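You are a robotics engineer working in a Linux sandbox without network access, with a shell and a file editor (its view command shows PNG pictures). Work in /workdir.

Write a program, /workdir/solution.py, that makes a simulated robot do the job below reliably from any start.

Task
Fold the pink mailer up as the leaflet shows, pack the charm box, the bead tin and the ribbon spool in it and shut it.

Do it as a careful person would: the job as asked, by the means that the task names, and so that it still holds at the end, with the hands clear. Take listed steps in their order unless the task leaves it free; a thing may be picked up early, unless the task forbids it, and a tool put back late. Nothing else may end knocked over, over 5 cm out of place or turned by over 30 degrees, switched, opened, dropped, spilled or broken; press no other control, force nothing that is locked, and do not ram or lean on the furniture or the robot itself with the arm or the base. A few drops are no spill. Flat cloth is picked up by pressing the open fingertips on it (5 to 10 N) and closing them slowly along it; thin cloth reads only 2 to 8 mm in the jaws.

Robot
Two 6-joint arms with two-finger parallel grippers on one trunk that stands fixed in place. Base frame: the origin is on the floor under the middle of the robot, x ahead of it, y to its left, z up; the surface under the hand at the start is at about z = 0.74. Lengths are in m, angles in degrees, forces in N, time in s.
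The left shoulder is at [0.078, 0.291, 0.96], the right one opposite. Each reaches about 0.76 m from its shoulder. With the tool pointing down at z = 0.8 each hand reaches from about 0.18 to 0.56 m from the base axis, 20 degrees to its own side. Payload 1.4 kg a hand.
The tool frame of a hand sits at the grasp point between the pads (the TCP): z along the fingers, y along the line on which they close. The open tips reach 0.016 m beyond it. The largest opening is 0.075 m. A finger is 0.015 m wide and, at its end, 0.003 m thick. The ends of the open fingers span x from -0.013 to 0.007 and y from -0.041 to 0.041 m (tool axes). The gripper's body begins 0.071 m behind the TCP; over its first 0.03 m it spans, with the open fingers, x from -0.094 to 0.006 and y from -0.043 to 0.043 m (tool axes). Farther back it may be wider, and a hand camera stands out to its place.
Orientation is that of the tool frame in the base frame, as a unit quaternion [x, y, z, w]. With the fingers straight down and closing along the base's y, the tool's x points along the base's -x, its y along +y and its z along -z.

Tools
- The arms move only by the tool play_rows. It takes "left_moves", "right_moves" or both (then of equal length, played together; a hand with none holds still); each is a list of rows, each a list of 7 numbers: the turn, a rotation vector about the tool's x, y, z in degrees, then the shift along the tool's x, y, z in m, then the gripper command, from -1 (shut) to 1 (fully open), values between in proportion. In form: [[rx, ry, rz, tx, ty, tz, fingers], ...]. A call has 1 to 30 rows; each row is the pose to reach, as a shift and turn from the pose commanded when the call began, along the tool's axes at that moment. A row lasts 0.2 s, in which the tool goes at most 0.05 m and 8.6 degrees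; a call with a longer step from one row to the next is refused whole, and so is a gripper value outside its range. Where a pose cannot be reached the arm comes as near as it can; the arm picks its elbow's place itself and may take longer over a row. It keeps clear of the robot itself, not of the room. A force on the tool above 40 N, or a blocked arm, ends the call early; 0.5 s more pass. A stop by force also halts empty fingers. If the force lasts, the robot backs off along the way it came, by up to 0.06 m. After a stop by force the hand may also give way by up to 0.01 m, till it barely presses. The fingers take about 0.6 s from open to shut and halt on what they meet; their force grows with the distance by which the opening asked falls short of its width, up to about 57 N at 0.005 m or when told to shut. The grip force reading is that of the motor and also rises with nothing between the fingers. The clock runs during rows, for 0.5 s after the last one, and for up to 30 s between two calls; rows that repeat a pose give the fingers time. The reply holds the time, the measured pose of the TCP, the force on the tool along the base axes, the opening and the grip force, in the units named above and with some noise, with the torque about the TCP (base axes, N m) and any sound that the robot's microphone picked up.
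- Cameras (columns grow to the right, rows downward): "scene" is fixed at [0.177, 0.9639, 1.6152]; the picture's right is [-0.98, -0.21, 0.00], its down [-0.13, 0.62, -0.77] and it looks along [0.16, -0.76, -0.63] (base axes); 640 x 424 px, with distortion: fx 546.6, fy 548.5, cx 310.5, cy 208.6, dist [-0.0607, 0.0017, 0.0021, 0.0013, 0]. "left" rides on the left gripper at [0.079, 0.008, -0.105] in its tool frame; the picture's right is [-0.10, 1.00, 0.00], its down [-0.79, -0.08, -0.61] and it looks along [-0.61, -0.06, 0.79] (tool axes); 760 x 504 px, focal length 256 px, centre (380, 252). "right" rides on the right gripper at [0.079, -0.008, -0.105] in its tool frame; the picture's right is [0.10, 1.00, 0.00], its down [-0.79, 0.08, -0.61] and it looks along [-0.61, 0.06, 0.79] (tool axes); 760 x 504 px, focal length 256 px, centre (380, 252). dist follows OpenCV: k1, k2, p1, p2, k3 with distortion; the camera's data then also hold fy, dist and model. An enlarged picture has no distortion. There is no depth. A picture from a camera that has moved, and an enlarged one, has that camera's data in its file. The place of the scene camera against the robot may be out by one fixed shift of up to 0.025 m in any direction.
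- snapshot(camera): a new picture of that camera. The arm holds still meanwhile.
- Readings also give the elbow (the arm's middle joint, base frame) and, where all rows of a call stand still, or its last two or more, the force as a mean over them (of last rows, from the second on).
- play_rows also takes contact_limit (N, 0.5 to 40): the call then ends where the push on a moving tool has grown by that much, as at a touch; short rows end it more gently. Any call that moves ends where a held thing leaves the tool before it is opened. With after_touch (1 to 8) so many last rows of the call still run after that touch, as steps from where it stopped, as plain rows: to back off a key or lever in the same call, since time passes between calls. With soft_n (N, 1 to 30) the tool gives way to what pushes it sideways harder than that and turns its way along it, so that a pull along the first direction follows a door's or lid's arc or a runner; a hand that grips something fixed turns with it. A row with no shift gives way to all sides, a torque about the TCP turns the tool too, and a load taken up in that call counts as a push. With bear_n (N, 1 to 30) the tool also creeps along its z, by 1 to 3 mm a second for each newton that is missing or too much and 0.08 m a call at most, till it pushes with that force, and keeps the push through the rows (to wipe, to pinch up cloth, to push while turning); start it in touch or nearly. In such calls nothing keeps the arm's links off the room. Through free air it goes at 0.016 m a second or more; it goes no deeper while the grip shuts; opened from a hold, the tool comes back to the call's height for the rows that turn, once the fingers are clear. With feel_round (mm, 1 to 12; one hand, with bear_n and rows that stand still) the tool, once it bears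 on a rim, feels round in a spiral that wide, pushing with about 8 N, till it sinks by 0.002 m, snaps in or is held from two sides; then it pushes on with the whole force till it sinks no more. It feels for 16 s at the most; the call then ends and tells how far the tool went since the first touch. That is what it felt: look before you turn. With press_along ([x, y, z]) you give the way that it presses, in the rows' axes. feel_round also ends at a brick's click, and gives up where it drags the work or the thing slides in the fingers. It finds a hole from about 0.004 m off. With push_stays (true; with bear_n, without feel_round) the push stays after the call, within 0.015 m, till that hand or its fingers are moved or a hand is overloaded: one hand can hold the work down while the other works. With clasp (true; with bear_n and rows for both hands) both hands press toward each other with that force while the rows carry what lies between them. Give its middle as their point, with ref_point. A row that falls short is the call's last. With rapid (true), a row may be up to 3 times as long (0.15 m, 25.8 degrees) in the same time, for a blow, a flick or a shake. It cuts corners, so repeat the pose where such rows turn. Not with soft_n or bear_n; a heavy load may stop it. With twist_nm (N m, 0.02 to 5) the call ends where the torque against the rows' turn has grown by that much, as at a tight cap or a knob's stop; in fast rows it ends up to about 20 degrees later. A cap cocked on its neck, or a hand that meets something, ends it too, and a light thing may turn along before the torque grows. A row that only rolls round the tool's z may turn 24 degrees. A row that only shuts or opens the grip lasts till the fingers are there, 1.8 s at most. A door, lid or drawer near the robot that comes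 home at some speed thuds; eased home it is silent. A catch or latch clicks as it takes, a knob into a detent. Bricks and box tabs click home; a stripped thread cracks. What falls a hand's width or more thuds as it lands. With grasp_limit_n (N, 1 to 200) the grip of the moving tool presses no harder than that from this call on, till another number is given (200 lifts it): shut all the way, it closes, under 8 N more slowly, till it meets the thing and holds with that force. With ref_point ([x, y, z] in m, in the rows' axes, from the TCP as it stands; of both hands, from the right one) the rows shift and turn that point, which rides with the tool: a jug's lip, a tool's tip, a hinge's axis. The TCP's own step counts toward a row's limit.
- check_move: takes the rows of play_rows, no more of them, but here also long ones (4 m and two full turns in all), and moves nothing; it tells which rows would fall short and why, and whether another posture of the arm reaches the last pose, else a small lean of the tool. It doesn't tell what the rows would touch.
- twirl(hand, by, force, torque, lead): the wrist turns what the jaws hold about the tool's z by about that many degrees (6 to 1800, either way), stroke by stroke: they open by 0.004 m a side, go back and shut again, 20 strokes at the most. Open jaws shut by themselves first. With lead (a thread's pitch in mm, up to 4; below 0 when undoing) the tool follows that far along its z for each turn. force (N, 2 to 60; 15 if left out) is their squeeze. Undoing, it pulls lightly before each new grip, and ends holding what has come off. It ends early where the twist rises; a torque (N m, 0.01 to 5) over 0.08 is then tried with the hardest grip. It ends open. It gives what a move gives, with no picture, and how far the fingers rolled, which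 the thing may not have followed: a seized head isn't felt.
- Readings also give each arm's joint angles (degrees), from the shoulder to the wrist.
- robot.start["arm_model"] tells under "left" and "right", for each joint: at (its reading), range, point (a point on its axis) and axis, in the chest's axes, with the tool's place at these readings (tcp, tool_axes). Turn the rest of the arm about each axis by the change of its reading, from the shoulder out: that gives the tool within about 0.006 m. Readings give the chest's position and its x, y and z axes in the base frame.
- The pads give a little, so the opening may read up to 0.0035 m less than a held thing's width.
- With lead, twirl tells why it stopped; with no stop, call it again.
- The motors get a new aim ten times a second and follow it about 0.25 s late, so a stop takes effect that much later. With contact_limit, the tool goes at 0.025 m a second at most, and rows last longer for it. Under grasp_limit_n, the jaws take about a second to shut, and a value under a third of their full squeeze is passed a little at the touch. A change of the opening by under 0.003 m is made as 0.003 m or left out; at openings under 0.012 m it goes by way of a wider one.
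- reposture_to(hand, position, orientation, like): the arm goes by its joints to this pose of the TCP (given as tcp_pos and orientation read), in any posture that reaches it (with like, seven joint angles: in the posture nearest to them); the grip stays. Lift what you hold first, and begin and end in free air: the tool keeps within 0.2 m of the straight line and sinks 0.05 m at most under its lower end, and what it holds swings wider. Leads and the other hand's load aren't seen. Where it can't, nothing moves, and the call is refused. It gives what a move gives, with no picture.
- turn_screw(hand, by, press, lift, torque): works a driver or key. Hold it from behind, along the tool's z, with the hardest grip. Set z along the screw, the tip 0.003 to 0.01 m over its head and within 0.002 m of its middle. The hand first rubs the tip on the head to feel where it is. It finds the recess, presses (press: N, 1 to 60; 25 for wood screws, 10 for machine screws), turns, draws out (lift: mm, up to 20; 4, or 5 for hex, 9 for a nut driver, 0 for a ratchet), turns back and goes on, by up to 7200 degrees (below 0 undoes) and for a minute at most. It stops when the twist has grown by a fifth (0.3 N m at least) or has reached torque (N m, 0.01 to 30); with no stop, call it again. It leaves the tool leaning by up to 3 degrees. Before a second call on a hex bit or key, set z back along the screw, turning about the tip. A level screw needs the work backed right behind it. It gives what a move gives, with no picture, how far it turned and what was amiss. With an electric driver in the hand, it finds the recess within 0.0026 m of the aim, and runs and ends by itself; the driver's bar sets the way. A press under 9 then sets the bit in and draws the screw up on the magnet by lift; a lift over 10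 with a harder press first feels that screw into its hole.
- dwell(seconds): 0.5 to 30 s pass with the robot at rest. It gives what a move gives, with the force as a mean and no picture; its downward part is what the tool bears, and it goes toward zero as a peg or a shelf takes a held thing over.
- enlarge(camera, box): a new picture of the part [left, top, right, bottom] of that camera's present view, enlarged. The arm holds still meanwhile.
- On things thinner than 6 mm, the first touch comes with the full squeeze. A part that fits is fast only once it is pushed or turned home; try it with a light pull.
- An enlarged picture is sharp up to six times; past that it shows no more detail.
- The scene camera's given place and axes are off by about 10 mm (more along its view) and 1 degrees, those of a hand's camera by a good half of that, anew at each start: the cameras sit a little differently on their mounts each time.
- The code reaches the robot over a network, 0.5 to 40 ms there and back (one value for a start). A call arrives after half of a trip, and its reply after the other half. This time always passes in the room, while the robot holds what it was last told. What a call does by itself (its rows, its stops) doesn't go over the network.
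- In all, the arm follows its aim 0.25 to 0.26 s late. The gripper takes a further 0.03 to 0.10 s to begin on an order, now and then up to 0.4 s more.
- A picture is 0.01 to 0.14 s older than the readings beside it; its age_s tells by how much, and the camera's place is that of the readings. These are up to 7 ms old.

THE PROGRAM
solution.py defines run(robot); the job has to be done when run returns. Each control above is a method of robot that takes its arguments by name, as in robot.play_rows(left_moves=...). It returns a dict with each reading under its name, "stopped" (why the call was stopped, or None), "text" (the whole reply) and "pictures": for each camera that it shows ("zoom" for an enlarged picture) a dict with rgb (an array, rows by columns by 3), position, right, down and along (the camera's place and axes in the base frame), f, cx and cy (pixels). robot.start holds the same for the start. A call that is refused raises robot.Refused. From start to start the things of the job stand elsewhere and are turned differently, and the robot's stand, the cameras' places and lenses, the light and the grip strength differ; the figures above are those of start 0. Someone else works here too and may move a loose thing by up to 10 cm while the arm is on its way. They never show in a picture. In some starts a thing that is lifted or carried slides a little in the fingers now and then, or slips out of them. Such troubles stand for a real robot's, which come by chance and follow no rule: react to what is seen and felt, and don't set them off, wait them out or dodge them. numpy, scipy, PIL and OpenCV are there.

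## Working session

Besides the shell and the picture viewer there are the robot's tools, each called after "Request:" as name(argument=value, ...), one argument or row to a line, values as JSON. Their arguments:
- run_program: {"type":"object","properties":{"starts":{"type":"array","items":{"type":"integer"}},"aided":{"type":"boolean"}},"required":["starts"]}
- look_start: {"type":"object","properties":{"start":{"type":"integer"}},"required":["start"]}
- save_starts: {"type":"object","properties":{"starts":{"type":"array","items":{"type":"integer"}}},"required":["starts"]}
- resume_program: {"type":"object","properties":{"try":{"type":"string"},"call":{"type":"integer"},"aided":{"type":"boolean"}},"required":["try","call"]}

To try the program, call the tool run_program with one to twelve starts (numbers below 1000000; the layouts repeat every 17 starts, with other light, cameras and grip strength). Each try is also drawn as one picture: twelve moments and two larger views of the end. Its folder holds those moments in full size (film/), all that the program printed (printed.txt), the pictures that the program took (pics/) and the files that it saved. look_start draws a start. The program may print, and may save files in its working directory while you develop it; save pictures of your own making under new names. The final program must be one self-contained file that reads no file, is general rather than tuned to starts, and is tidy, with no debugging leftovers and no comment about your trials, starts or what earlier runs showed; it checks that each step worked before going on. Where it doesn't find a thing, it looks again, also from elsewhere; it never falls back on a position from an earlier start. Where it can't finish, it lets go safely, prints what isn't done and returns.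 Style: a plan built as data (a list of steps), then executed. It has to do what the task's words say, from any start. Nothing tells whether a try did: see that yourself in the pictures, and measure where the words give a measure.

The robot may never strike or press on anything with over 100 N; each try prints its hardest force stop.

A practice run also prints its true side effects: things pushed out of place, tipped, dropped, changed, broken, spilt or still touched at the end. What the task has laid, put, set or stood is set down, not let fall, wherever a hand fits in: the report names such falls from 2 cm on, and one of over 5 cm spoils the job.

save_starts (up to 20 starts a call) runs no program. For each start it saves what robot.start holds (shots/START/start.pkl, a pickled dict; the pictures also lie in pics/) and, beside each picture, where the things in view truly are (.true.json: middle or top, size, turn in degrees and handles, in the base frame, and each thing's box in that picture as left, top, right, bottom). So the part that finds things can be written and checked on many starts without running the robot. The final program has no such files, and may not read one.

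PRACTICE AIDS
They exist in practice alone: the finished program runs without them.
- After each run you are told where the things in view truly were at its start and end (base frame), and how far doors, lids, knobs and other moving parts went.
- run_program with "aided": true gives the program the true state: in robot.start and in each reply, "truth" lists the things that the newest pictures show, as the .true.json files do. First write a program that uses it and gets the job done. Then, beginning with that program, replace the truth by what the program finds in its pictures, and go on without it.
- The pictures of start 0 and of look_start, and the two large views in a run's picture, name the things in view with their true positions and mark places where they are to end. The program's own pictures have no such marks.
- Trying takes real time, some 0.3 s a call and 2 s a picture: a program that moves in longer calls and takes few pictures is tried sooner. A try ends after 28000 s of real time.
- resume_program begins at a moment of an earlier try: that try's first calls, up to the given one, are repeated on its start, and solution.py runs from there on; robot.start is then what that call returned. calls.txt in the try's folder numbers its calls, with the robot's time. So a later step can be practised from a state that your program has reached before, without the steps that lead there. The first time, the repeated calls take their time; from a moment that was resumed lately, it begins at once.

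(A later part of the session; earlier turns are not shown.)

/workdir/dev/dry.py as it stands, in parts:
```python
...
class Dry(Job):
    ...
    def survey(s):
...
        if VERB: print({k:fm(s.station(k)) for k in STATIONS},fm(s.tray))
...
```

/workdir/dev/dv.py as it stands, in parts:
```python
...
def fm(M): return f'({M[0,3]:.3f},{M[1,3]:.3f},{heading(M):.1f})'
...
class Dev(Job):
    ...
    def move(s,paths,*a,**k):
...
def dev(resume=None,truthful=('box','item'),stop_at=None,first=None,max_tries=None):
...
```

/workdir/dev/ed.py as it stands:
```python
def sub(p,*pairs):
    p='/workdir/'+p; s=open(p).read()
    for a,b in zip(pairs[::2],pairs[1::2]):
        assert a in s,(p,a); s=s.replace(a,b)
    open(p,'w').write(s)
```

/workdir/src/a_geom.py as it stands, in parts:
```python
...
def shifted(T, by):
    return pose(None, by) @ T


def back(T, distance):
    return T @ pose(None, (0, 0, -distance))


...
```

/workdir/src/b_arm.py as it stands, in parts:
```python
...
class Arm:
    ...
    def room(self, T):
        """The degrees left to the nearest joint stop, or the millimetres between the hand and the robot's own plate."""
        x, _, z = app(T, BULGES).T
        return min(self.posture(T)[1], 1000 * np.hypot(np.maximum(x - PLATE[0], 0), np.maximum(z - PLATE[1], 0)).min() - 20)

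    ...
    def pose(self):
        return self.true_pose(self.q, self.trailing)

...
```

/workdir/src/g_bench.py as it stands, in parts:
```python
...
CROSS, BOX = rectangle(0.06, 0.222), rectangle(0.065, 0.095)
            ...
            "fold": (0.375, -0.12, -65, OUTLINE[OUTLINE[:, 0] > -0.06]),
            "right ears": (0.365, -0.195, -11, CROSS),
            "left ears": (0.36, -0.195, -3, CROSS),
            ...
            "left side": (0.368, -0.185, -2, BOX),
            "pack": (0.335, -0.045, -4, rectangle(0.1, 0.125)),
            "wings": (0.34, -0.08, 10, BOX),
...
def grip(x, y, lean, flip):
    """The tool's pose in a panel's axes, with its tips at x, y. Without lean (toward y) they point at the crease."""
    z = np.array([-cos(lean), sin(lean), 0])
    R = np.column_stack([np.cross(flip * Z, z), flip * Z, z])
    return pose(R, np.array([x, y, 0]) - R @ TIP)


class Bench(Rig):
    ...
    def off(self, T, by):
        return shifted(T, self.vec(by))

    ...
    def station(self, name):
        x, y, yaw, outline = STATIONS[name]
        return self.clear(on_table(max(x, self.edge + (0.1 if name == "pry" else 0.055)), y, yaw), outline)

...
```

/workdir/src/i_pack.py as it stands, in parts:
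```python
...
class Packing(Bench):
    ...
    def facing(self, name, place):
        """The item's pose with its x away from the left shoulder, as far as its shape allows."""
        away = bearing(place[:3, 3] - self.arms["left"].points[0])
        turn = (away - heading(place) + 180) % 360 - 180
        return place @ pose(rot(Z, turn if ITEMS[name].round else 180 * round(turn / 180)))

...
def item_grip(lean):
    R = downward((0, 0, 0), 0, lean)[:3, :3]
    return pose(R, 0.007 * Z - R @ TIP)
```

```bash
cd /workdir; cat src/h_fold.py
```

```text
# ---------------------------------------------------------------- folding the blank into a box

# The tool's z and x with a front ear at 55, 105 and 170 degrees.
FRONT_EAR_HANDS = {
    "left": [(0.2, -0.7, -0.67, 0, 0.7, -0.7), (0.1, -0.74, -0.67, 0.1, 0.66, -0.7), (-0.14, -0.72, -0.68, 0.25, 0.66, -0.7)],
    "right": [(0.1, 0.56, -0.82, 0, 0.8, 0.6), (0, 0.56, -0.83, -0.2, 0.8, 0.58), (-0.15, 0.56, -0.82, -0.2, 0.8, 0.58)]}
# Rolling a side wall over: angles of its top and inner wall, the finger's place on the inner wall, tilt, push in and down.
ROLLING = [(12, 8, 0.015, 35, 5, 2), (36, 12, 0.014, 35, 5, 5.5), (62, 15, 0.013, 32, 4.5, 8.5), (85, 20, 0.013, 28, 3, 11),
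           (72, 10, 0.018, 25, 2, 2)]
# Then down round the double wall: height of the tips, opening, tilt, push in and down.
SINKING = [(0.066, 0.046, 8, 2, 2), (0.044, 0.046, 0, 2, 5), (0.03, 0.038, 0, 1, 5), (0.016, 0.038, 0, 0, 3), (0.016, 0.034, 0, 0, 0)]
DOUBLE_WALL = 0.009


class Folding(Bench):

    def slide(self):
        """Press two fingertips on the flat blank and slide it. They slip a third of the way, so they go farther."""
        goal = self.station("pry")
        share = 1 / max(1, *np.divide(apart(self.M, goal), (0.09, 30)))
        goal = self.clear(between(self.M, goal, share), OUTLINE)
        way = [between(self.M, goal, t) for t in np.linspace(0, 1.45, 9)]

        def on(side, spot):
            poses = []
            for M in way:
                point = app(M, (spot[0], SIGN[side] * spot[1], CARD))
                out = (point - self.arms[side].points[0]) * (1, 1, 0)
                R = frame(unit(out) * np.interp(np.linalg.norm(out), (0.42, 0.66), (0, 0.9)) - Z, -out)
                poses.append(pose(R, point - R @ TIP))
            return poses

        def fit(side, poses):
            return all(T[0, 3] > max(0.25, self.edge + 0.01) and self.arms[side].room(T) > 6 for T in poses[::4])

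        spots = [(0, 0.205), (0.03, 0.17), (0.04, 0.12), (0.1, 0.11), (0.19, 0.11), (0.25, 0.05), (-0.09, 0.11), (-0.03, 0.06)]
        choices = [[poses for poses in (on(side, spot) for spot in spots) if fit(side, poses)] for side in SIDES]
        self.demand(all(choices), "the blank is out of reach")
        paths = dict(zip(SIDES, max(product(*choices), key=lambda pair: pair[0][4][1, 3] - pair[1][4][1, 3])))
        self.move({side: self.arms[side].swing([shifted(path[0], 0.08 * Z)]) for side, path in paths.items()}, opening=0)
        self.glance("right")
        self.busy = dict.fromkeys(SIDES, True)
        self.move({side: shifted(path[0], 0.01 * Z) for side, path in paths.items()})
        self.move({side: path[0] for side, path in paths.items()}, dict.fromkeys(SIDES, -5 * Z), linger=1)
        self.move(paths, {side: 2 * unit(path[-1][:3, 3] - path[0][:3, 3]) - 5 * Z for side, path in paths.items()},
                  step=0.015, linger=2)
        self.move({side: [path[-1], shifted(path[-1], 0.08 * Z)] for side, path in paths.items()})
        self.M, self.busy = goal, dict.fromkeys(SIDES, False)

    def pin_back_wall(self, z, x):
        T = self.hand((0.105, -0.015, CARD), z, x)
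        self.approach("right", shifted(T, 0.07 * Z), 0)
        self.go("right", shifted(T, 0.008 * Z))
        self.go("right", T, -3 * Z, step=0.01)
        self.press("right", T, 22)

    def unpin(self):
        T = self.arms["right"].aim
        self.leave("right", [T, shifted(T, 0.08 * Z)])

    def pry(self):
        """With the back wall pinned, push on the blank's front edge and lift it by friction, which starts the crease."""
        opening, force = 0.05, 6 + 1.5 * self.attempt

        def at(angle, radius, tilt=6, rise=0.0):
            point = (0.059 - radius * cos(angle), 0.055, radius * sin(angle) + rise)
            return self.hand(point, (sin(tilt), -0.325, -cos(tilt)), Y, (0, -opening / 2, TIP[2]))

        self.pin_back_wall((0.08, 0.2, -0.98), (-0.5, -0.87, 0))
        self.approach("left", at(0, 0.195, 15, 0.1), opening)
        self.work("left", at(0, 0.187, rise=0.006), linger=1)
        self.work("left", [at(0, 0.186)] * 2, [0 * Z, -2 * Z], step=0.01)
        self.work("left", at(0, 0.18), (3, 0, -2), step=0.01)
        self.work("left", at(0, 0.18), (force, 0, -4))
        angles = np.linspace(10, 58, 6)
        self.work("left", [at(a, 0.178, 6 + 0.3 * a) for a in angles],
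                  [rot(Y, a) @ (force, 0, min(a / 8, 2)) for a in angles], step=0.025)
        self.work("left", [at(29, 0.179, 12), at(29, 0.2, 12)], [rot(Y, 29) @ (0.4 * force, 0, 0), 0 * Z], step=0.015)
        self.leave("left", at(29, 0.2, 12, 0.05))
        self.unpin()

    def tip_up(self):
        """Get a finger under the lifted front and push the floor up past upright, so that it stays tipped."""
        def finger(point, share=0.0):
            return self.hand(point, blend(share, (0, 1), [(0.6, -0.35, -0.72), (0.86, -0.4, -0.31)]), (-0.28, 1, 0))

        angles = np.linspace(16, 102, 10)
        walls = [self.panel("front wall", {"tipped": a}) for a in angles]
        path = [finger(app(P, (0.043, -0.06, np.interp(a, (16, 46), (-0.024, -0.005)))), (a - 16) / 30) for a, P in zip(angles, walls)]
        self.pin_back_wall((-0.25, 0.28, -0.93), (-0.1, -1, 0))
        self.approach("left", finger((-0.135, 0.12, 0.1)), 0)
        self.work("left", [finger((-0.14, 0.125, 0.025)), finger((-0.105, 0.11, 0.016)), finger((-0.098, 0.06, 0.016))], step=0.015)
        self.work("left", path, [np.interp(a, (16, 46), (0.5, 1.5)) * P[:3, 2] for a, P in zip(angles, walls)], step=0.02)
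        self.call("dwell", seconds=2)
        self.work("left", path[:2:-1])
        self.leave("left", [self.off(path[3], (-0.03, 0.04, 0)), self.off(path[3], (-0.05, 0.12, 0.12))])
        self.unpin()

    def fold_front(self):
        """Take the front wall, set the floor down where the hand can turn well, and bend the wall far over."""
        G, tipped, now = grip(0.033, -0.055, -28, -1), self.angle("tipped"), self.angle("front wall")
        self.pinch("right", "front wall", G)
        way = self.route("fold")
        shares = np.linspace(0, 1, len(way) + 1)[1:]
        self.go("right", [self.place("front wall", {"tipped": tipped * (1 - t), "front wall": now + (68 - now) * t}, M) @ G
                          for t, M in zip(shares, way)], np.outer(shares, -3 * Z), step=0.02)
        self.M, self.angles["tipped"] = way[-1], 0

        def at(*angles):
            return [self.place("front wall", {"front wall": a}) @ G for a in angles]

        self.go("right", at(80, 100, 120, 140, 148), np.outer((4, 4, 7, 7, 9), -Z))
        self.call("dwell", seconds=10)
        self.go("right", at(125, 105, 86), -2 * Z)
        self.let_go("right")

    def hold_front(self, side, G, angle):
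        self.pinch(side, "front wall", G)
        self.angles["front wall"] = angle
        self.press(side, self.place("front wall") @ G, 10)

    def fold_back(self):
        """Take the lid and bend the back wall far over by it."""
        G = grip(0.08, -0.065, 33, 1)

        def at(*pairs):
            return [self.place("lid", {"back wall": wall, "lid": lid}) @ G for wall, lid in pairs]

        self.hold_front("left", grip(0.032, -0.06, 0, -1), 80)
        self.see()
        self.pinch("right", "lid", G, 0.07)
        angles = [a for a in (55, 70, 85, 100, 115, 130, 146) if a > self.angle("back wall")]
        self.work("right", at(*((a, min(self.angle("lid"), 100 - a)) for a in angles)),
                  [blend(a, (55, 85, 115, 146), [(-3, 0, -1), (-3, 0, -3), (-3, 0, -8), (-1, 0, -14)]) for a in angles], step=0.02)
        self.call("dwell", seconds=10)
        self.work("right", at((120, -30), (100, -22), (86, -18)))
        self.let_go("right", 0.08)
        self.let_go("left")

    def turn_round(self):
        """Slide the mailer by its front wall to where each hand can work on one side."""
        G = grip(0.032, 0, 0, -1)
        self.pinch("right", "front wall", G)
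        self.carry("right ears")
        self.let_go("right", 0.08)

    def hold_front_from(self, side, angle):
        self.hold_front(side, grip(0.032, -SIGN[side] * 0.06, SIGN[side] * 27, SIGN[side]), angle)

    def ear_is_in(self, name):
        return 80 < self.angle(name) < 118

    def fold_ears(self, side):
        self.hold_front_from(OTHER[side], 83)
        self.carry(side + " ears")
        for end in ("back", "front"):
            if not self.ear_is_in(f"{side} {end} ear"):
                self.see()
                self.fold_ear(side, end)
        self.let_go(OTHER[side])

    def fold_ear(self, side, end):
        """Sweep an ear round with a fingertip until it almost lies on its wall; it springs back to about square."""
        name, s = f"{side} {end} ear", SIGN[side]

        def at(angle):
            if end == "front":
                axes, height = blend(angle, (55, 105, 170), FRONT_EAR_HANDS[side]), np.interp(angle, (30, 90), (0.022, 0.032))
            else:
                turn = np.interp(angle, (20, 70, 160), (0, 10, 50))
                axes, height = (sin(turn), -s * cos(turn), -0.9, -cos(turn), -s * sin(turn), 0), 0.02
            P = self.panel(name, {name: angle})
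            point = app(P, (np.interp(angle, (30, 90), (0.044, 0.041)), 0, -0.007))
            return self.hand(point + P[:3, 1] * (height - point[2]) / P[2, 1], axes[:3], axes[3:])

        angles = (-10, 20, 40, 60, 80, 100, 120, 140, 155, 165 if end == "front" else 170)
        self.approach(side, self.off(at(-33), (0.05 if end == "front" else -0.06, s * 0.07, 0.06)), 0)
        self.work(side, [self.off(at(-33), (0, s * 0.04, 0.005)), at(-33)])
        self.work(side, [at(a) for a in angles], [(1.3 if a < 150 else 2) * self.panel(name, {name: a})[:3, 2] for a in angles],
                  step=0.015)
        self.call("dwell", seconds=5)
        self.leave(side, [at(a) for a in (150, 120, 95, 75)] + [self.off(at(75), (0, s * 0.04, 0.07))])
        self.angles[name] = 98

    def straighten(self):
        """Stand the front wall upright, and push the back wall up from behind a wing of the lid."""
        def at(angle):
            return self.hand(app(self.panel("left lid wing", {"back wall": angle}), (0.036, 0.015, -0.01)), (0.2, -0.88, -0.42), -X)

        self.hold_front_from("right", 92)
        self.see()
        angles = np.linspace(self.angle("back wall"), 100, 4)
        behind = at(angles[0] - 8)
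        self.approach("left", self.off(behind, (-0.08, 0.08, 0.02)), 0)
        self.work("left", [self.off(behind, 0.045 * Y), behind])
        self.work("left", [at(a) for a in angles], [0.7 * self.panel("lid", {"back wall": a})[:3, 2] for a in angles], step=0.015)
        self.call("dwell", seconds=1)
        self.leave("left", [at(80), self.off(at(80), 0.05 * Y), self.off(at(80), (-0.03, 0.08, 0.04))])
        self.carry("right side")
        self.let_go("right")

    def side_hand(self, side, tilt, lean=22):
        """The tool's z for work on a side wall, tilted in across it and leant along it."""
        return np.array([sin(lean), -SIGN[side] * sin(tilt) * cos(lean), -cos(tilt) * cos(lean)])

    def astride(self, side, height, opening, tilt=0):
        """The pose with the jaws across a side wall and the outer finger on its outer face."""
        return self.hand((0, SIGN[side] * (0.0948 - opening / 2), height), self.side_hand(side, tilt), -X)

    def hold_side(self, side):
        T = self.astride(side, 0.03, DOUBLE_WALL)
        self.approach(side, back(T, 0.07), 0.035)
        self.go(side, T, step=0.02, linger=1)
        self.demand(0.007 < self.fingers(side, 0.006) < 0.012, f"the {side} hand has missed the side wall")
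        self.press(side, T, 6)

    def side_is_up(self, side):
        return self.angle(side + " outer wall") > 80

    def fold_side(self, side):
        """Raise a side wall, roll it over the ears and click its tabs into the floor. The other hand holds the box."""
        if side == "right":
            G = grip(-0.012, 0, 20, -1)
            self.pinch("left", "left lid wing", G, 0.085)
            self.press("left", self.arms["left"].aim, 8)
            self.angles.update({"back wall": 91, "lid": -18})
            self.press("left", self.place("left lid wing") @ G, 8)
        else:
            self.hold_side("right")
        self.see()
        self.raise_side(side, *((0.028, 4) if side == "right" else (0.003, 9)))
        if side == "left":
            self.carry("left side")
        self.roll_side(side)
        self.latch_side(side)
        self.let_go(OTHER[side], 0.1)

    def raise_side(self, side, lift, roll):
        """The other hand lifts this side of the box off the table, so that a finger gets under the wall."""
        out, (other, force) = SIGN[side] * Y, self.holder
        held = self.arms[other].aim

        def finger(beyond, height, tilt):
            return self.hand(out * (0.0933 + beyond) + height * Z, self.side_hand(side, tilt, 25), -X)

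        self.approach(side, [finger(0.16, 0.1, 45), finger(0.155, 0.03, 50)], 0)
        self.go(other, [held, shifted(self.M @ about(-0.093 * out, X, roll * SIGN[side]) @ inv(self.M) @ held, lift * Z)], step=0.015)
        self.go(side, [finger(0.145, 0.016, 55), finger(0.13, 0.008, 55), finger(0.116, 0.007, 55)], step=0.02)
        self.go(other, held, step=0.015)
        self.press(other, held, force)
        angles = np.array([15, 30, 45, 60, 75, 88])
        radii, tilts = np.interp(angles, (10, 60), (0.116, 0.1)), np.interp(angles, (40, 90), (50, 35))
        self.work(side, [finger(r * cos(a - 5), r * sin(a - 5), tilt) for a, r, tilt in zip(angles, radii, tilts)],
                  [1.2 * (Z * cos(a) - out * sin(a)) for a in angles], step=0.02)

    def roll_side(self, side):
        """The outer finger pushes the inner wall over the top; then both go down round the double wall."""
        out, opening = SIGN[side] * Y, 0.034

        def at(top, inner, place, tilt, outer=90):
            P = self.panel(side + " inner wall", {side + " outer wall": outer, side + " wall top": top, side + " inner wall": inner})
            return self.hand(app(P, (place, 0, -CARD / 2)), self.side_hand(side, tilt), -X, (0.007, -SIGN[side] * opening / 2, TIP[2]))

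        self.work(side, at(3, 3, 0.017, 35, 78), -1.5 * out, opening, linger=1, step=0.015)
        for *where, inward, down in ROLLING:
            self.work(side, at(*where), -inward * out - down * Z, step=0.015)
        for height, opening, tilt, inward, down in SINKING:
            self.work(side, self.astride(side, height, opening, tilt), -inward * out - down * Z, opening, step=0.015)

    def latch_side(self, side):
        clicks = self.clicks
        for opening in (0.028, 0.023, 0.018, 0.013, DOUBLE_WALL):
            self.work(side, self.astride(side, 0.016 + 0.2 * (0.028 - opening), opening), opening=opening, linger=2)
        self.call("dwell", seconds=1)
        for force in (5, 9, 14):
            self.work(side, self.astride(side, 0.014, DOUBLE_WALL), -force * Z, step=0.01, linger=2)
            if self.clicks >= clicks + 2:
                break
        self.go(side, self.arms[side].pose)
        self.fingers(side, 0.04)
        self.leave(side, self.off(self.arms[side].aim, (0.012, 0, 0.08)))

    def fetch_box(self):
        self.hold_side("right")
        self.carry("pack")
        self.let_go("right")
```

```bash
cd /workdir; cat src/i_pack.py src/j_shut.py; cat dev/dv.py dev/dry.py
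```

```text
# ---------------------------------------------------------------- packing

class Packing(Bench):

    def over_tray(self):
        """A pose of the left hand from which its camera sees the tray and the table between it and the box."""
        middle = (2 * self.tray[:3, 3] + self.M[:3, 3]) / 3
        return self.viewpoint("left", middle, product((0.12, 0.2, 0.05), (0.08, 0.16), (0.36, 0.3)))

    def look_for(self, name):
        """The item's pose, from above the tray or else from other sides."""
        for side, T in (("left", self.over_tray()), ("left", self.lookout("left")), ("right", self.lookout("right"))):
            self.travel(side, T, opening=0.075, linger=1)
            place = self.spot(side, name)
            if place is not None:
                return place
        raise Trouble(f"the {name} is not to be seen")

    def spot(self, side, name, near=None):
        return find_item(self.look(side), name, near)

    def take(self, name, place, lean):
        """Grip the item where it lies, its x along the hand's lean. Returns the tool's pose in the item's axes."""
        G = item_grip(lean)
        for _ in range(3):
            self.travel("left", shifted(place @ G, 0.05 * Z), opening=0.075, linger=1)
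            seen = self.spot("left", name, place)
            self.demand(seen is not None, f"the {name} is no longer there")
            moved, place = apart(place, seen)[0], seen
            if moved < 0.015:
                break
        self.busy["left"] = True
        self.go("left", [shifted(place @ G, 0.025 * Z), place @ G], step=0.02, linger=1)
        self.fingers("left", 0, grasp_limit_n=15)
        self.call("dwell", seconds=0.7)
        self.demand(abs(self.width("left") - ITEMS[name].width + 0.001) < 0.005, f"the hand has missed the {name}")
        self.go("left", shifted(place @ G, 0.03 * Z), carrying=True)
        return G

    def set_down(self, name, T, way_out):
        self.go("left", shifted(T, -0.001 * Z), -1.5 * Z, step=0.01, linger=1, carrying=True)
        self.demand(self.width("left") > ITEMS[name].width - 0.008, f"the {name} has slipped out")
        self.go("left", self.arms["left"].pose, carrying=True)
        self.fingers("left", ITEMS[name].width + 0.006, grasp_limit_n=200)
        self.leave("left", way_out, step=0.025)

    def facing(self, name, place):
        """The item's pose with its x away from the left shoulder, as far as its shape allows."""
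        away = bearing(place[:3, 3] - self.arms["left"].points[0])
        turn = (away - heading(place) + 180) % 360 - 180
        return place @ pose(rot(Z, turn if ITEMS[name].round else 180 * round(turn / 180)))

    def in_box(self, aside, height=0.0):
        return self.M @ pose(rot(Z, -90), (0.002, aside, CARD + height))

    def above(self, aside, lean):
        """The hand's pose with an item high enough to pass over the walls, leant as much more as it takes to reach."""
        poses = [self.in_box(aside, 0.075 + 0.0004 * (more - lean)) @ item_grip(more) for more in range(lean, lean + 25, 3)]
        return next((T for T in poses if self.arms["left"].room(T) > 6), poses[-1])

    def pack(self, name):
        """Carry the item over the wall, land it beside those in the box and slide it up to them."""
        item, arm = ITEMS[name], self.arms["left"]

        def slot(lean):
            return max(item.slot, -0.021 - 0.0016 * lean)   # the less the hand leans, the more room its back needs

        place = self.facing(name, self.look_for(name))
        leans = [lean for lean in sorted(range(0, 48, 3), key=lambda lean: abs(lean - 19))
                 if min(arm.room(shifted(place, height * Z) @ item_grip(lean)) for height in (0, 0.05)) > 5]
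        self.demand(leans, f"the {name} is out of reach")
        lean = next((lean for lean in leans if arm.room(self.in_box(slot(lean), 0.025) @ item_grip(lean)) > 4), leans[0])
        G = self.take(name, place, lean)
        if lean > item.most_lean:
            nearer = self.facing(name, shifted(self.tray, TRAY_FLOOR * Z)) @ G
            self.go("left", [shifted(nearer, 0.03 * Z), shifted(nearer, 0.005 * Z)], carrying=True)
            self.set_down(name, nearer, shifted(nearer, 0.05 * Z))
            return
        beside = [at[1] + (ITEMS[other].length + item.length) / 2 + 0.01 for other, at in self.packed.items()]
        landing = min(0.054, max([slot(lean), *beside]))
        inward = 0.04 * unit((arm.points[0] - place[:3, 3]) * (1, 1, 0)) * (lean > 20)
        self.travel("left", [shifted(arm.aim, inward + 0.055 * Z), self.above(landing, lean)], carrying=True, linger=1)
        self.go("left", self.in_box(landing, 0.025) @ G, step=0.02, carrying=True)
        self.go("left", [self.in_box(landing, 0.004) @ G, self.in_box(slot(lean), 0.004) @ G], step=0.01, carrying=True)
        self.set_down(name, self.in_box(slot(lean)) @ G, [self.in_box(slot(lean), 0.025) @ G, self.above(slot(lean), lean)])
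        seen = self.spot("left", name, self.in_box(slot(lean)))
        if seen is not None:
            self.packed[name] = app(inv(self.M), seen[:3, 3])


def item_grip(lean):
    R = downward((0, 0, 0), 0, lean)[:3, :3]
    return pose(R, 0.007 * Z - R @ TIP)


# ---------------------------------------------------------------- shutting the box

WINGS = [side + " lid wing" for side in SIDES]
WING_GRIPS = {side: grip(0.038, -s * 0.019, s * 65, -s) for side, s in SIGN.items()}
# Bending the tuck flap: angles of lid and flap, the hand's pitch.
TUCKING = [(32, 0, 72), (39, 0, 74), (45, 2, 76), (45, 2, 76), (46, 12, 78), (46, 12, 78), (46, 25, 80), (46, 25, 80), (46, 40, 80),
           (46, 55, 80), (46, 70, 80), (46, 85, 80), (46, 100, 80), (46, 100, 80)]


class Shutting(Bench):

    def wings_are_in(self):
        return self.angle("lid") > 15 and min(map(self.angle, WINGS)) > 75

    def fold_wings(self):
        """Take a wing in each hand, fold both and tilt the lid until they are caught between the side walls."""
        def at(lid, wing, M=None):
            changes = {"lid": lid, **dict.fromkeys(WINGS, wing)}
            return {side: self.place(side + " lid wing", changes, M) @ WING_GRIPS[side] for side in SIDES}

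        def both(stages, force):
            self.move({side: [stage[side] for stage in stages] for side in SIDES}, dict.fromkeys(SIDES, -force * Z), step=0.02, linger=1)

        self.hold_side("right")
        self.carry("wings")
        self.see()
        self.pinch("left", "left lid wing", WING_GRIPS["left"], 0.045, 0.03)
        self.angles["lid"] = 0
        self.go("left", self.place("left lid wing") @ WING_GRIPS["left"], -3 * Z)
        self.let_go("right", opening=0.03)
        self.see()
        self.pinch("right", "right lid wing", WING_GRIPS["right"], 0.045, 0.03)
        goal = self.station("shut")
        both([at(5 * t, 93 * t, between(self.M, goal, t)) for t in (0.3, 0.6, 1)], 0)
        self.M = goal
        both([at(15, 93), at(25, 92), at(35, 91), at(45, 90), at(52, 90)], 2)
        self.call("dwell", seconds=3)
        self.move({side: arm.aim for side, arm in self.arms.items()})
        self.move({side: arm.aim for side, arm in self.arms.items()}, opening=0.02, linger=2)
        out = {side: self.off(back(arm.aim, 0.03), (0.02, SIGN[side] * 0.07, 0.01)) for side, arm in self.arms.items()}
        self.move({side: [back(arm.aim, 0.03), out[side], self.off(out[side] @ pose(rot(Y, 30)), (0.02, SIGN[side] * 0.05, 0.05))]
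                   for side, arm in self.arms.items()})
        self.busy = dict.fromkeys(SIDES, False)

    def prop_lid(self):
        """Lay the left hand's fingers on the side wall under the lid, where they stop it halfway and hold the box."""
        def at(*point):
            z = (sin(38) * cos(22), -cos(38) * cos(22), -sin(22))
            return self.hand(point, z, (-cos(38), -sin(38), 0), (-0.007, 0, TIP[2]))

        self.approach("left", at(-0.05, 0.15, 0.1), 0)
        self.go("left", [at(-0.04, 0.13, 0.085), at(-0.028, 0.1, 0.078), at(-0.026, 0.068, 0.073)], step=0.02)
        self.go("left", at(-0.02, 0.068, 0.068), -3 * Z, step=0.01)
        self.press("left", at(-0.02, 0.068, 0.066), 12)

    def tuck(self):
        """Bend the tuck flap down over the propped lid, keep it bent between the jaws, and lower it into the box."""
        def on_flap(lid, flap, pitch, opening=0.066, place=0.036):
            P = self.panel("tuck flap", {"lid": lid, "tuck flap": flap})
            return self.hand(app(P, (place, 0, -CARD / 2)), (cos(pitch), 0, -sin(pitch)), -Y, (0, opening / 2, TIP[2]))

        def on_both(lid):
            changes = {"lid": lid, "tuck flap": 107}
            near = app(self.panel("tuck flap", changes), (0.038, 0, -CARD / 2))
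            far = app(self.panel("lid", changes), (0.074, 0, -CARD / 2))
            return self.hand((near + far) / 2, np.cross(near - far, Y), -Y)

        self.prop_lid()
        self.see()
        first = on_flap(min(self.angle("lid"), 32), 0, 70)
        self.approach("right", [self.off(first, (-0.05, -0.15, 0.04)), self.off(first, 0.04 * Z)], 0.066)
        self.insist("right", [on_flap(*stage) for stage in TUCKING], 8)
        for opening, force in ((0.058, 3), (0.052, 2)):
            self.work("right", on_flap(43, 104, 83, opening, 0.038), (force, 0, -1.5), opening, step=0.015)
        self.work("right", on_both(43), -1.5 * Z, 0.0486, step=0.015, linger=2)
        prop = self.arms["left"].pose
        self.leave("left", [prop, self.off(prop, (-0.012, 0.03, 0.012)), self.off(prop, (-0.03, 0.09, 0.04))], step=0.015)
        self.insist("right", [on_both(lid) for lid in (49, 55, 61, 66, 70)], 4)
        self.let_go("right", 0.06, 0.062)

    def flap_is_in(self):
        edge = app(self.panel("tuck flap"), (0.057, 0, 0))
        return edge[0] > -0.06 and edge[2] < 0.062

    def press_lid(self):
        def at(lid):
            return self.hand(app(self.panel("lid", {"lid": lid}), (0.095, 0, -CARD / 2)), (0.35, 0, -1), -X)

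        now = self.angle("lid")
        self.approach("right", shifted(at(now), 0.035 * Z), 0)
        self.insist("right", [at(lid) for lid in (now, 74, 82, 88, 91, 92) if lid >= now], 12)
        self.work("right", at(92), -12 * Z, linger=2)
        self.leave("right", [at(90), shifted(at(90), 0.06 * Z)])


import sys,glob,pickle,os,traceback,time,gzip
for _f in sorted(glob.glob('/workdir/src/*.py')): exec(compile(open(_f).read(),_f,'exec'),globals())
np.set_printoptions(suppress=True,linewidth=200,formatter={'float':lambda x:f'{x:g}','int':str})
ABB={'FW':'front wall','BW':'back wall','LID':'lid','TF':'tuck flap','TIP':'tipped'}
for _s in SIDES:
    for _n in ('front ear','back ear','outer wall','wall top','inner wall','lid wing'): ABB[(_s[0]+''.join(w[0] for w in _n.split())).upper()]=_s+' '+_n
SH={v:k for k,v in ABB.items()}
def ang(**k): return {ABB[a]:v for a,v in k.items()}
def fa(A,ref=None,tol=1.5): return ' '.join(f'{SH[n]}={v:.0f}' for n,v in A.items() if abs(v-(ref or {}).get(n,0))>tol)
def fm(M): return f'({M[0,3]:.3f},{M[1,3]:.3f},{heading(M):.1f})'
def caller():
    st=[t for t in traceback.extract_stack() if '/src/' in t.filename and os.path.basename(t.filename)[0] in 'hijz']
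    return f'{st[-1].name}:{st[-1].lineno}' if st else 'see'
def pack_pic(p): return dict(jpg=cv2.imencode('.png',p.rgb)[1],pose=p.pose,focal=p.focal,centre=p.centre,dist=p.distortion)
def unpack_pic(d):
    T=d['pose']; p=Picture(dict(rgb=cv2.imdecode(d['jpg'],1),along=T[:3,2],right=T[:3,0],position=T[:3,3],f=d['focal'][0],fy=d['focal'][1],cx=d['centre'][0],cy=d['centre'][1],dist=d['dist'])); return p
def true_tray(T):
    return on_table(*T['bead tin']['centre'][:2],bearing(np.subtract(T['charm box']['centre'],T['ribbon spool']['centre'])))
class Dev(Job):
    """logs; with truthful, uses the truth in place of the vision"""
    n=0; truthful=('box','item'); off_=None; tM=None; nd=0; stop_at=None
    def __init__(s,robot):
        s.tA={}; s.shown={}; s.T={}; Job.__init__(s,robot)
    def __getstate__(s):
        d=dict(s.__dict__); d.pop('robot'); d['reply']={k:v for k,v in d['reply'].items() if k!='pictures'}; return d
    def call(s,name,**kw):
        r=Job.call(s,name,**kw); s.n+=1
        if 'truth' in r: s.take_truth(r['truth'])
        if name=='play_rows':
            for l in r['text'].split('\n'):
                if not l.startswith(('clock','left_','right_','chest','stops so','left joints','right joints')): print('    !',s.n,l[:160])
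        return r
    def take_truth(s,truth):
        T={t['name']:t for t in truth}; s.T.update(T); s.fresh=T
        s.tA.update({n[12:]:t['now'] for n,t in T.items() if 'now' in t and n.startswith('pink mailer ')})
        if 'pink mailer' in T:
            m=T['pink mailer']; s.tilt=m['tilt']; s.tA['tipped']=m['tilt'] if m['tilt']>2 and s.tA.get('front wall',0)<50 else 0
        P=fold(s.tA); N=[n for n in('front wall','back wall','left outer wall','right outer wall','left front ear','right front ear','left back ear','right back ear') if 'pink mailer '+n in T]
        k=[n for n in N if 'wall' in n]
        if len(k)>1: N=k
        if len(N)<2: return
        A=np.array([P[n][:2,3] for n in N]); B=np.array([T['pink mailer '+n]['pivot'][:2] for n in N]); a=A-A.mean(0); c=B-B.mean(0)
        yaw=np.degrees(np.arctan2((a[:,0]*c[:,1]-a[:,1]*c[:,0]).sum(),(a*c).sum()))
        s.tM=on_table(*(B.mean(0)-rot(Z,yaw)[:2,:2]@A.mean(0)),yaw)
    def move(s,paths,*a,**k):
        try: Job.move(s,paths,*a,**k)
        finally:
            if s.M is not None and caller()!='see':
                I=inv(s.M); o=f'{s.n:3d} {caller():16s}'
                for side in paths:
                    if len(paths)>1 and s.holder and s.holder[0]==side: continue
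                    arm=s.arms[side]; p=app(I@arm.pose,TIP)*1000; e=app(I@arm.aim,TIP)*1000-p
                    o+=f' {side[0]}{np.round(p).astype(int)} e{np.round(e).astype(int)} f{np.round(I[:3,:3]@arm.felt(),1)} w{s.width(side)*1000:.1f}'
                if s.off_ is not None:
                    D=I@s.off_@s.tM; o+=f' |{D[0,3]*1000:.0f},{D[1,3]*1000:.0f},{heading(D):.0f} t{s.tilt} '+fa(s.tA,s.shown)
                    s.shown.update({n:v for n,v in s.tA.items() if abs(v-s.shown.get(n,0))>1.5})
                print(o)
    def find_tray(s):
        if s.tM is not None:
            s.off_=s.M@inv(s.tM); print('calibrated',fm(s.M),'true',fm(s.tM))
        Job.find_tray(s); s.dump('tray',pictures=[pack_pic(s.look('left'))])
        t=all(n in s.T for n in ITEMS); print('tray',fm(s.tray),t and fm(true_tray(s.T)))
        if t and 'item' in s.truthful: s.tray=s.off_@true_tray(s.T)
        print(' '.join(k+fm(s.station(k)) for k in STATIONS))
    def dump(s,kind,**d):
        s.nd+=1; pickle.dump(dict(d,kind=kind,at=caller(),step=s.step,M=s.M,angles=dict(s.angles),tM=None if s.tM is None else s.off_@s.tM,tA=dict(s.tA),T=dict(s.T),off=s.off_,tilt=getattr(s,'tilt',0),
                                 hands={k:(a.pose,s.width(k),s.busy[k]) for k,a in s.arms.items()}),open(f'data_{s.n:04d}_{kind}.pkl','wb'))
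    def estimate(s,pictures,outcome):
        s.dump('box',pictures=[pack_pic(p) for p in pictures],outcome=outcome)
        if 'box' in s.truthful: s.M=s.off_@s.tM; s.angles=dict(s.tA); print('  seen',fm(s.M),fa(s.angles)); return
        t=time.time(); Job.estimate(s,pictures,outcome); o=f'  seen {fm(s.M)} {fa(s.angles)} ({time.time()-t:.0f}s)'
        if s.tM is not None:
            D=inv(s.off_@s.tM)@s.M; o+=f' ERR {D[0,3]*1000:.1f},{D[1,3]*1000:.1f},{heading(D):.1f} '+fa({n:s.angle(n)-v for n,v in s.tA.items()},tol=4)
        print(o)
    def glance(s,side):
        if 'box' not in s.truthful: return Job.glance(s,side)
        if not any(s.busy.values()):
            s.dump('glance',pictures=[pack_pic(s.look(side))])
            s.demand(apart(s.M,s.off_@s.tM)[0]<.01,'the mailer has been moved')
    def spot(s,side,name,near=None):
        p=s.look(side); s.dump('item',pictures=[pack_pic(p)],name=name,near=near); t=s.T.get(name); I=None
        if t:
            I=s.off_@pose(rot(Z,t['yaw']+90),np.array(t['centre'])-.0085*Z); print('  ',name,t['centre'],t['yaw'],t['tilt'],'in box',np.round(app(inv(s.M),I[:3,3])*1000))
        if 'item' not in s.truthful:
            J=s.find(p,name,near); print('   found',name,J is not None and fm(J),J is not None and I is not None and np.round((J-I)[:3,3]*1000,1)); I=J
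        if I is not None and near is not None: I=s.facing(name,I) if not ITEMS[name].round else pose(near[:3,:3],I[:3,3])
        return I
    def perform(s,step):
        s.step=step.what
        if s.stop_at and s.stop_at in step.what: raise SystemExit
        s.tries[step.what]-=1; pickle.dump(s,open(f'state_{s.n:04d}.pkl','wb')); s.tries[step.what]+=1
        print(f"== {step.what} #{s.tries[step.what]} call {s.n} t={s.reply.get('clock',0):.0f}"); Job.perform(s,step)
def dev(resume=None,truthful=('box','item'),stop_at=None,first=None,max_tries=None):
    def run(robot):
        out=sys.stdout; sys.stdout=open('log.txt','w',buffering=1)
        try:
            if resume:
                s=pickle.load(open(glob.glob(f'/workdir/runs/{resume[0]}*/state_{resume[1]:04d}.pkl')[0],'rb')); s.robot=robot
            else: s=Dev(robot)
            s.truthful=truthful; s.stop_at=stop_at
            if max_tries: PLAN[:]=[p._replace(tries=min(p.tries,max_tries+3*('slide' in p.what))) for p in PLAN]
            if first: first(s)
            work_through(s)
        except SystemExit: pass
        except Exception as e:
            print('CRASH',repr(e)[:300],[(os.path.basename(t.filename),t.lineno) for t in traceback.extract_tb(e.__traceback__)][1:])
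        sys.stdout=out; print(open('log.txt').read().split('\n')[-2][:200])
    return run
import sys; sys.path.insert(0,'/workdir/dev')
from dv import *
import plan,json
class Fake:
    class Refused(Exception): pass
class Dry(Job):
    n=0; rows=0
    def __init__(s,k):
        r=Fake(); r.start=pickle.load(open(f'/workdir/shots/{k}/start.pkl','rb')); Job.__init__(s,r); s.k=k; s.T={}
        for f in glob.glob(f'/workdir/shots/{k}/pics/*.true.json'):
            d=json.load(open(f)); s.T.update({t['name']:t for t in (d if isinstance(d,list) else d['things'])})
        s.items={n:pose(rot(Z,s.T[n]['yaw']+90),np.array(s.T[n]['centre'])-.0085*Z) for n in ITEMS}; s.msgs=[]; s.outcome={}
    def survey(s):
        m=s.T['pink mailer']; s.move({side: s.arms[side].swing([PARKED[side]]) for side in SIDES})
        s.M=on_table(*m['centre'][:2],m['yaw']+90); s.tray=true_tray(s.T); s.edge=app(s.M,np.c_[OUTLINE,0*OUTLINE[:,0]])[:,0].min()
        if VERB: print({k:fm(s.station(k)) for k in STATIONS},fm(s.tray))
    def demand(s,c,o):
        if 'reach' in o: Job.demand(s,c,o)
    def look(s,*a): pass
    def glance(s,*a): pass
    def estimate(s,p,o): s.angles.update(o)
    def spot(s,side,name,near=None): return near if near is not None else s.items[name]
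    def set_down(s,name,T,w): Job.set_down(s,name,T,w); s.items[name]=pose(None,app(T,TIP)-.007*Z)
    def note_command(s,arm,part,stopped): Job.note_command(s,arm,part,stopped); arm.q=arm.wanted
    def perform(s,step):
        s.attempt=s.tries[step.what]
        try: step.action(s); s.see(step.outcome)
        except Trouble as t: s.msgs.append(f'TROUBLE {step.what} {t} {[x.lineno for x in traceback.extract_tb(t.__traceback__)][1:3]}'); raise
    def see(s,outcome=None):
        s.angles.update(outcome or {}); Job.see(s,outcome)
    def call(s,name,**kw):
        s.n+=1
        if name=='play_rows':
            L={k:np.array([a.command@nudge(np.r_[r[:3],np.array(r[3:6])*1000]) for r in kw[k+'_moves']]) for k,a in s.arms.items()}; s.rows+=len(L['left']); worst={}
            def note(n,d,f,lim,i):
                if d.min()<worst.get(n,(lim,))[0]: worst[n]=(d.min(),f[d.argmin()],i)
            for k in SIDES:
                if np.abs(L[k]-s.arms[k].command).max()<1e-6: continue
                M=s.M if s.M is not None else on_table(5,5,0)
                g,far,room,q=plan.gaps(k,inv(M)@L[k],s.arms[k].opening,M,s.angles)
                for i in range(len(room)):
                    note('plate'+k[0],g['plate'][i],far,.008,i); note('room'+k[0],room[i:i+1]/1000,[0],.002,i)
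                    if not s.busy[k]:
                        for n in PANELS: note(k[0]+'-'+SH.get(n,n),g[n][i],far,.008,i)
            for i in range(len(L['left'])):
                if np.linalg.norm(L['left'][i,:3,3]-L['right'][i,:3,3])<.38:
                    g,far,_,_=plan.gaps('left',L['left'][i:i+1],s.arms['left'].opening,np.eye(4),{},('right',L['right'][i],s.arms['right'].opening),skip=PANELS); note('hands',g['other'][0],far,-.002,i)
            if worst: s.msgs.append(f'{caller()}{"" if caller()!="see" else "("+str(list(s.tries)[-1][:18])+")"} '+' '.join(f'{n}:{d*1000:.0f}@{f*1000:.0f}r{i}/{len(L["left"])}' for n,(d,f,i) in worst.items()))
        return {'text':'','stopped':None}
PLAN[0]=PLAN[0]._replace(action=Dry.survey)
def one(k):
    import io,contextlib
    s=Dry(k)
    try:
        with contextlib.redirect_stdout(sys.stdout if VERB else io.StringIO()): work_through(s)
    except Trouble: pass
    return k,s.msgs,s.n,s.rows,{a[:12]:b for a,b in s.tries.items() if b>1}
VERB=len(sys.argv)==2
if __name__=='__main__':
    from multiprocessing import Pool
    ks=[int(a) for a in sys.argv[1:]] or range(17)
    if VERB:
        k,m,n,r,t=one(ks[0]); print('\n'.join(m)); print(n,r,t)
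    else:
        import re,collections; agg=collections.OrderedDict()
        for k,m,n,r,t in Pool(2).map(one,ks):
            for l in m:
                if l.startswith('TROUBLE'): print(k,l); continue
                w=l.split(') ') if l.startswith('see(') else l.split(' ',1)
                for it in w[1].split(): a,b=it.split(':'); agg.setdefault((w[0],a),{}); d=agg[w[0],a]; d[k]=min(d.get(k,99),int(b.split('@')[0]))
        for (a,b),d in agg.items(): print(a,b,(f'all {min(d.values())}..{max(d.values())}' if len(d)>9 else ' '.join(f'{k}:{v}' for k,v in d.items())))
```

```bash
cd /workdir; export OMP_NUM_THREADS=1; python3 - <<'E'
import sys; sys.path.insert(0,'dev')
from ed import sub
sub('src/j_shut.py','''        out = {side: self.off(back(arm.aim, 0.03), (0.02, SIGN[side] * 0.07, 0.01)) for side, arm in self.arms.items()}
        self.move({side: [back(arm.aim, 0.03), out[side], self.off(out[side] @ pose(rot(Y, 30)), (0.02, SIGN[side] * 0.05, 0.05))]
                   for side, arm in self.arms.items()})
''','''        way_out = [(10, 0, 0, 0), (25, 0.01, 0.07, 0.015), (40, 0.02, 0.11, 0.06)]
        self.move({side: [self.off(back(arm.aim, 0.03) @ pose(rot(Y, pitch)), (x, SIGN[side] * y, z)) for pitch, x, y, z in way_out]
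                   for side, arm in self.arms.items()})
''')
sub('src/h_fold.py','grip(0.032, -0.06, 0, -1), 80','grip(0.032, -0.06, -15, -1), 80')
sub('src/g_bench.py','"right ears": (0.365, -0.195, -11, CROSS)','"right ears": (0.375, -0.195, -9, CROSS)','"pack": (0.335, -0.045, -4,','"pack": (0.345, -0.045, 2,')
E
cat > solution.py <<'E'
import sys; sys.path.insert(0,'/workdir/dev')
from dv import *
run=dev(max_tries=2)
E
timeout 500 python3 dev/dry.py
```

```text
6 TROUBLE pack the charm box the charm box is out of reach [58, 71]
13 TROUBLE pack the charm box the charm box is out of reach [58, 71]
fold_ear:178 plater all 8..8
take:33 platel 0:1 2:5 7:1 9:4 14:3 16:2
take:26 l-LLW 1:6 3:1 4:1 5:-1 7:1 9:-1 11:5 14:1 16:-1
tip_up:92 platel 3:5
work_through:77 rooml 4:-1 5:-3
straighten:200 roomr 4:2
pack:82 rooml 4:-6 9:-2 15:0
pack:83 rooml 4:-11 15:-3
pack:84 rooml 4:-8 15:0
set_down:41 rooml 4:-4
set_down:43 rooml 4:-4
set_down:45 rooml 4:-11 9:-2 15:-3
take:26 rooml 4:-5 5:-9
take:33 rooml 4:-1 5:-4
take:37 rooml 4:-1 5:-3
fold_wings:38 roomr 4:0
slide:40 rooml 5:2
slide:45 plater 7:6 9:5
take:26 l-TF 16:4
```

```bash
cd /workdir; export OMP_NUM_THREADS=1; cat > /tmp/t1.py <<'E'
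import sys; sys.argv=['x','1','2']; sys.path.insert(0,'/workdir/dev')
from dry import *
for k in range(17):
    s=Dry(k); s.survey(); arm=s.arms['left']
    o=f'{k:2d} tray{fm(s.tray)} pack{fm(s.station("pack"))} '
    for n in ITEMS:
        p=s.facing(n,s.items[n]); r=[int(min(arm.room(shifted(p,h*Z)@item_grip(l)) for h in (0,.05))) for l in (0,6,12,18,24,30,36,42)]
        o+=f'\n      {n[:5]}{fm(p)} {r}'
    print(o)
E
python3 /tmp/t1.py; ls runs | tail -3
```

```text
 0 tray(0.372,0.225,-174.9) pack(0.345,-0.045,2.0) 
      charm(0.282,0.217,9.0) [14, -1, -15, -20, -20, -20, -20, -20]
      bead (0.372,0.225,-13.5) [43, 43, 35, 28, 21, 15, 8, 2]
      ribbo(0.461,0.233,-9.5) [31, 41, 51, 52, 44, 36, 29, 23]
 1 tray(0.466,0.110,-174.9) pack(0.345,-0.100,2.0) 
      charm(0.377,0.102,9.0) [38, 45, 51, 45, 39, 34, 30, 25]
      bead (0.466,0.110,-25.1) [21, 33, 44, 55, 56, 48, 41, 34]
      ribbo(0.556,0.118,-20.1) [-90, -90, 17, 39, 53, 65, 65, 57]
 2 tray(0.376,0.199,-13.2) pack(0.345,-0.045,2.0) 
      charm(0.464,0.179,-9.0) [28, 38, 48, 57, 48, 41, 34, 27]
      bead (0.376,0.199,-17.7) [42, 46, 38, 31, 24, 17, 11, 5]
      ribbo(0.289,0.220,-19.3) [22, 6, -9, -20, -20, -20, -20, -20]
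 3 tray(0.422,0.152,167.1) pack(0.345,-0.055,2.0) 
      charm(0.335,0.172,-9.0) [45, 38, 31, 20, 10, 1, -4, -10]
      bead (0.422,0.152,-22.2) [33, 43, 52, 47, 40, 32, 25, 19]
      ribbo(0.510,0.132,-20.5) [6, 25, 38, 50, 61, 58, 50, 43]
 4 tray(0.548,0.051,-176.8) pack(0.345,-0.160,2.0) 
      charm(0.458,0.046,7.0) [16, 27, 37, 45, 54, 62, 56, 51]
      bead (0.548,0.051,-27.0) [-90, -90, -90, 25, 44, 57, 67, 64]
      ribbo(0.638,0.056,-22.9) [-90, -90, -90, -90, -90, -90, 27, 44]
 5 tray(0.512,0.115,9.9) pack(0.345,-0.110,2.0) 
      charm(0.601,0.130,14.0) [-90, -90, -90, -90, 24, 40, 52, 62]
      bead (0.512,0.115,-22.3) [-90, 22, 36, 48, 60, 60, 52, 45]
      ribbo(0.423,0.099,-29.0) [29, 39, 49, 54, 46, 39, 32, 25]
 6 tray(0.340,0.211,174.3) pack(0.345,-0.045,2.0) 
      charm(0.251,0.220,-2.0) [4, -5, -15, -20, -20, -20, -20, -90]
      bead (0.340,0.211,-17.6) [43, 35, 28, 21, 15, 8, 2, -3]
      ribbo(0.430,0.202,-14.8) [35, 44, 53, 45, 37, 30, 23, 17]
 7 tray(0.392,0.172,-173.9) pack(0.345,-0.045,2.0) 
      charm(0.302,0.163,10.0) [30, 14, 0, -12, -20, -20, -20, -20]
      bead (0.392,0.172,-21.1) [39, 47, 45, 37, 30, 23, 17, 11]
      ribbo(0.481,0.182,-15.7) [24, 35, 46, 57, 53, 45, 38, 31]
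 8 tray(0.445,0.246,175.9) pack(0.345,-0.045,2.0) 
      charm(0.355,0.253,0.0) [44, 37, 30, 23, 16, 10, 3, -1]
      bead (0.445,0.246,-8.0) [34, 43, 53, 47, 39, 32, 25, 19]
      ribbo(0.535,0.240,-7.2) [8, 26, 38, 50, 61, 57, 49, 42]
 9 tray(0.356,0.168,165.2) pack(0.345,-0.060,2.0) 
      charm(0.269,0.191,-11.0) [7, -5, -15, -20, -20, -20, -20, -20]
      bead (0.356,0.168,-24.0) [43, 44, 36, 29, 22, 15, 9, 3]
      ribbo(0.443,0.145,-22.0) [29, 40, 50, 54, 46, 38, 31, 25]
10 tray(0.363,0.201,-7.0) pack(0.345,-0.045,2.0) 
      charm(0.452,0.190,-3.0) [31, 41, 50, 52, 44, 37, 30, 24]
      bead (0.363,0.201,-18.1) [43, 42, 35, 28, 21, 14, 8, 2]
      ribbo(0.274,0.212,-22.4) [12, -2, -15, -20, -20, -20, -20, -20]
11 tray(0.464,0.154,168.4) pack(0.345,-0.045,2.0) 
      charm(0.376,0.172,-8.0) [41, 48, 41, 34, 27, 20, 14, 8]
      bead (0.464,0.154,-19.9) [26, 37, 47, 57, 51, 43, 36, 29]
      ribbo(0.552,0.136,-18.4) [-90, -90, 26, 42, 55, 67, 62, 54]
12 tray(0.459,0.166,-179.4) pack(0.345,-0.045,2.0) 
      charm(0.369,0.165,5.0) [42, 47, 40, 34, 28, 22, 16, 11]
      bead (0.459,0.166,-18.6) [28, 38, 49, 56, 48, 40, 33, 27]
      ribbo(0.549,0.167,-15.2) [-90, 8, 31, 45, 57, 67, 58, 51]
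13 tray(0.337,0.195,-179.4) pack(0.345,-0.045,2.0) 
      charm(0.247,0.194,5.0) [4, -5, -15, -20, -20, -20, -20, -20]
      bead (0.337,0.195,-20.8) [43, 36, 29, 22, 15, 9, 2, -2]
      ribbo(0.427,0.196,-15.8) [35, 44, 53, 44, 37, 30, 23, 17]
14 tray(0.360,0.162,-177.8) pack(0.345,-0.045,2.0) 
      charm(0.271,0.158,6.0) [7, -5, -15, -20, -20, -20, -20, -20]
      bead (0.360,0.162,-24.7) [42, 45, 38, 31, 24, 17, 10, 5]
      ribbo(0.450,0.165,-19.1) [29, 40, 50, 54, 46, 38, 31, 25]
15 tray(0.440,0.096,-163.9) pack(0.345,-0.140,2.0) 
      charm(0.353,0.071,20.0) [39, 44, 48, 44, 34, 26, 20, 15]
      bead (0.440,0.096,-28.2) [26, 37, 47, 57, 51, 43, 36, 29]
      ribbo(0.526,0.121,-21.0) [-90, 17, 33, 46, 58, 64, 56, 48]
16 tray(0.355,0.154,-177.4) pack(0.345,-0.045,2.0) 
      charm(0.266,0.150,7.0) [5, -5, -15, -20, -20, -20, -20, -20]
      bead (0.355,0.154,-26.3) [42, 45, 38, 30, 23, 17, 10, 4]
      ribbo(0.445,0.158,-20.2) [30, 40, 50, 53, 45, 37, 30, 24]
075_start3
076_start3
077_start3
```

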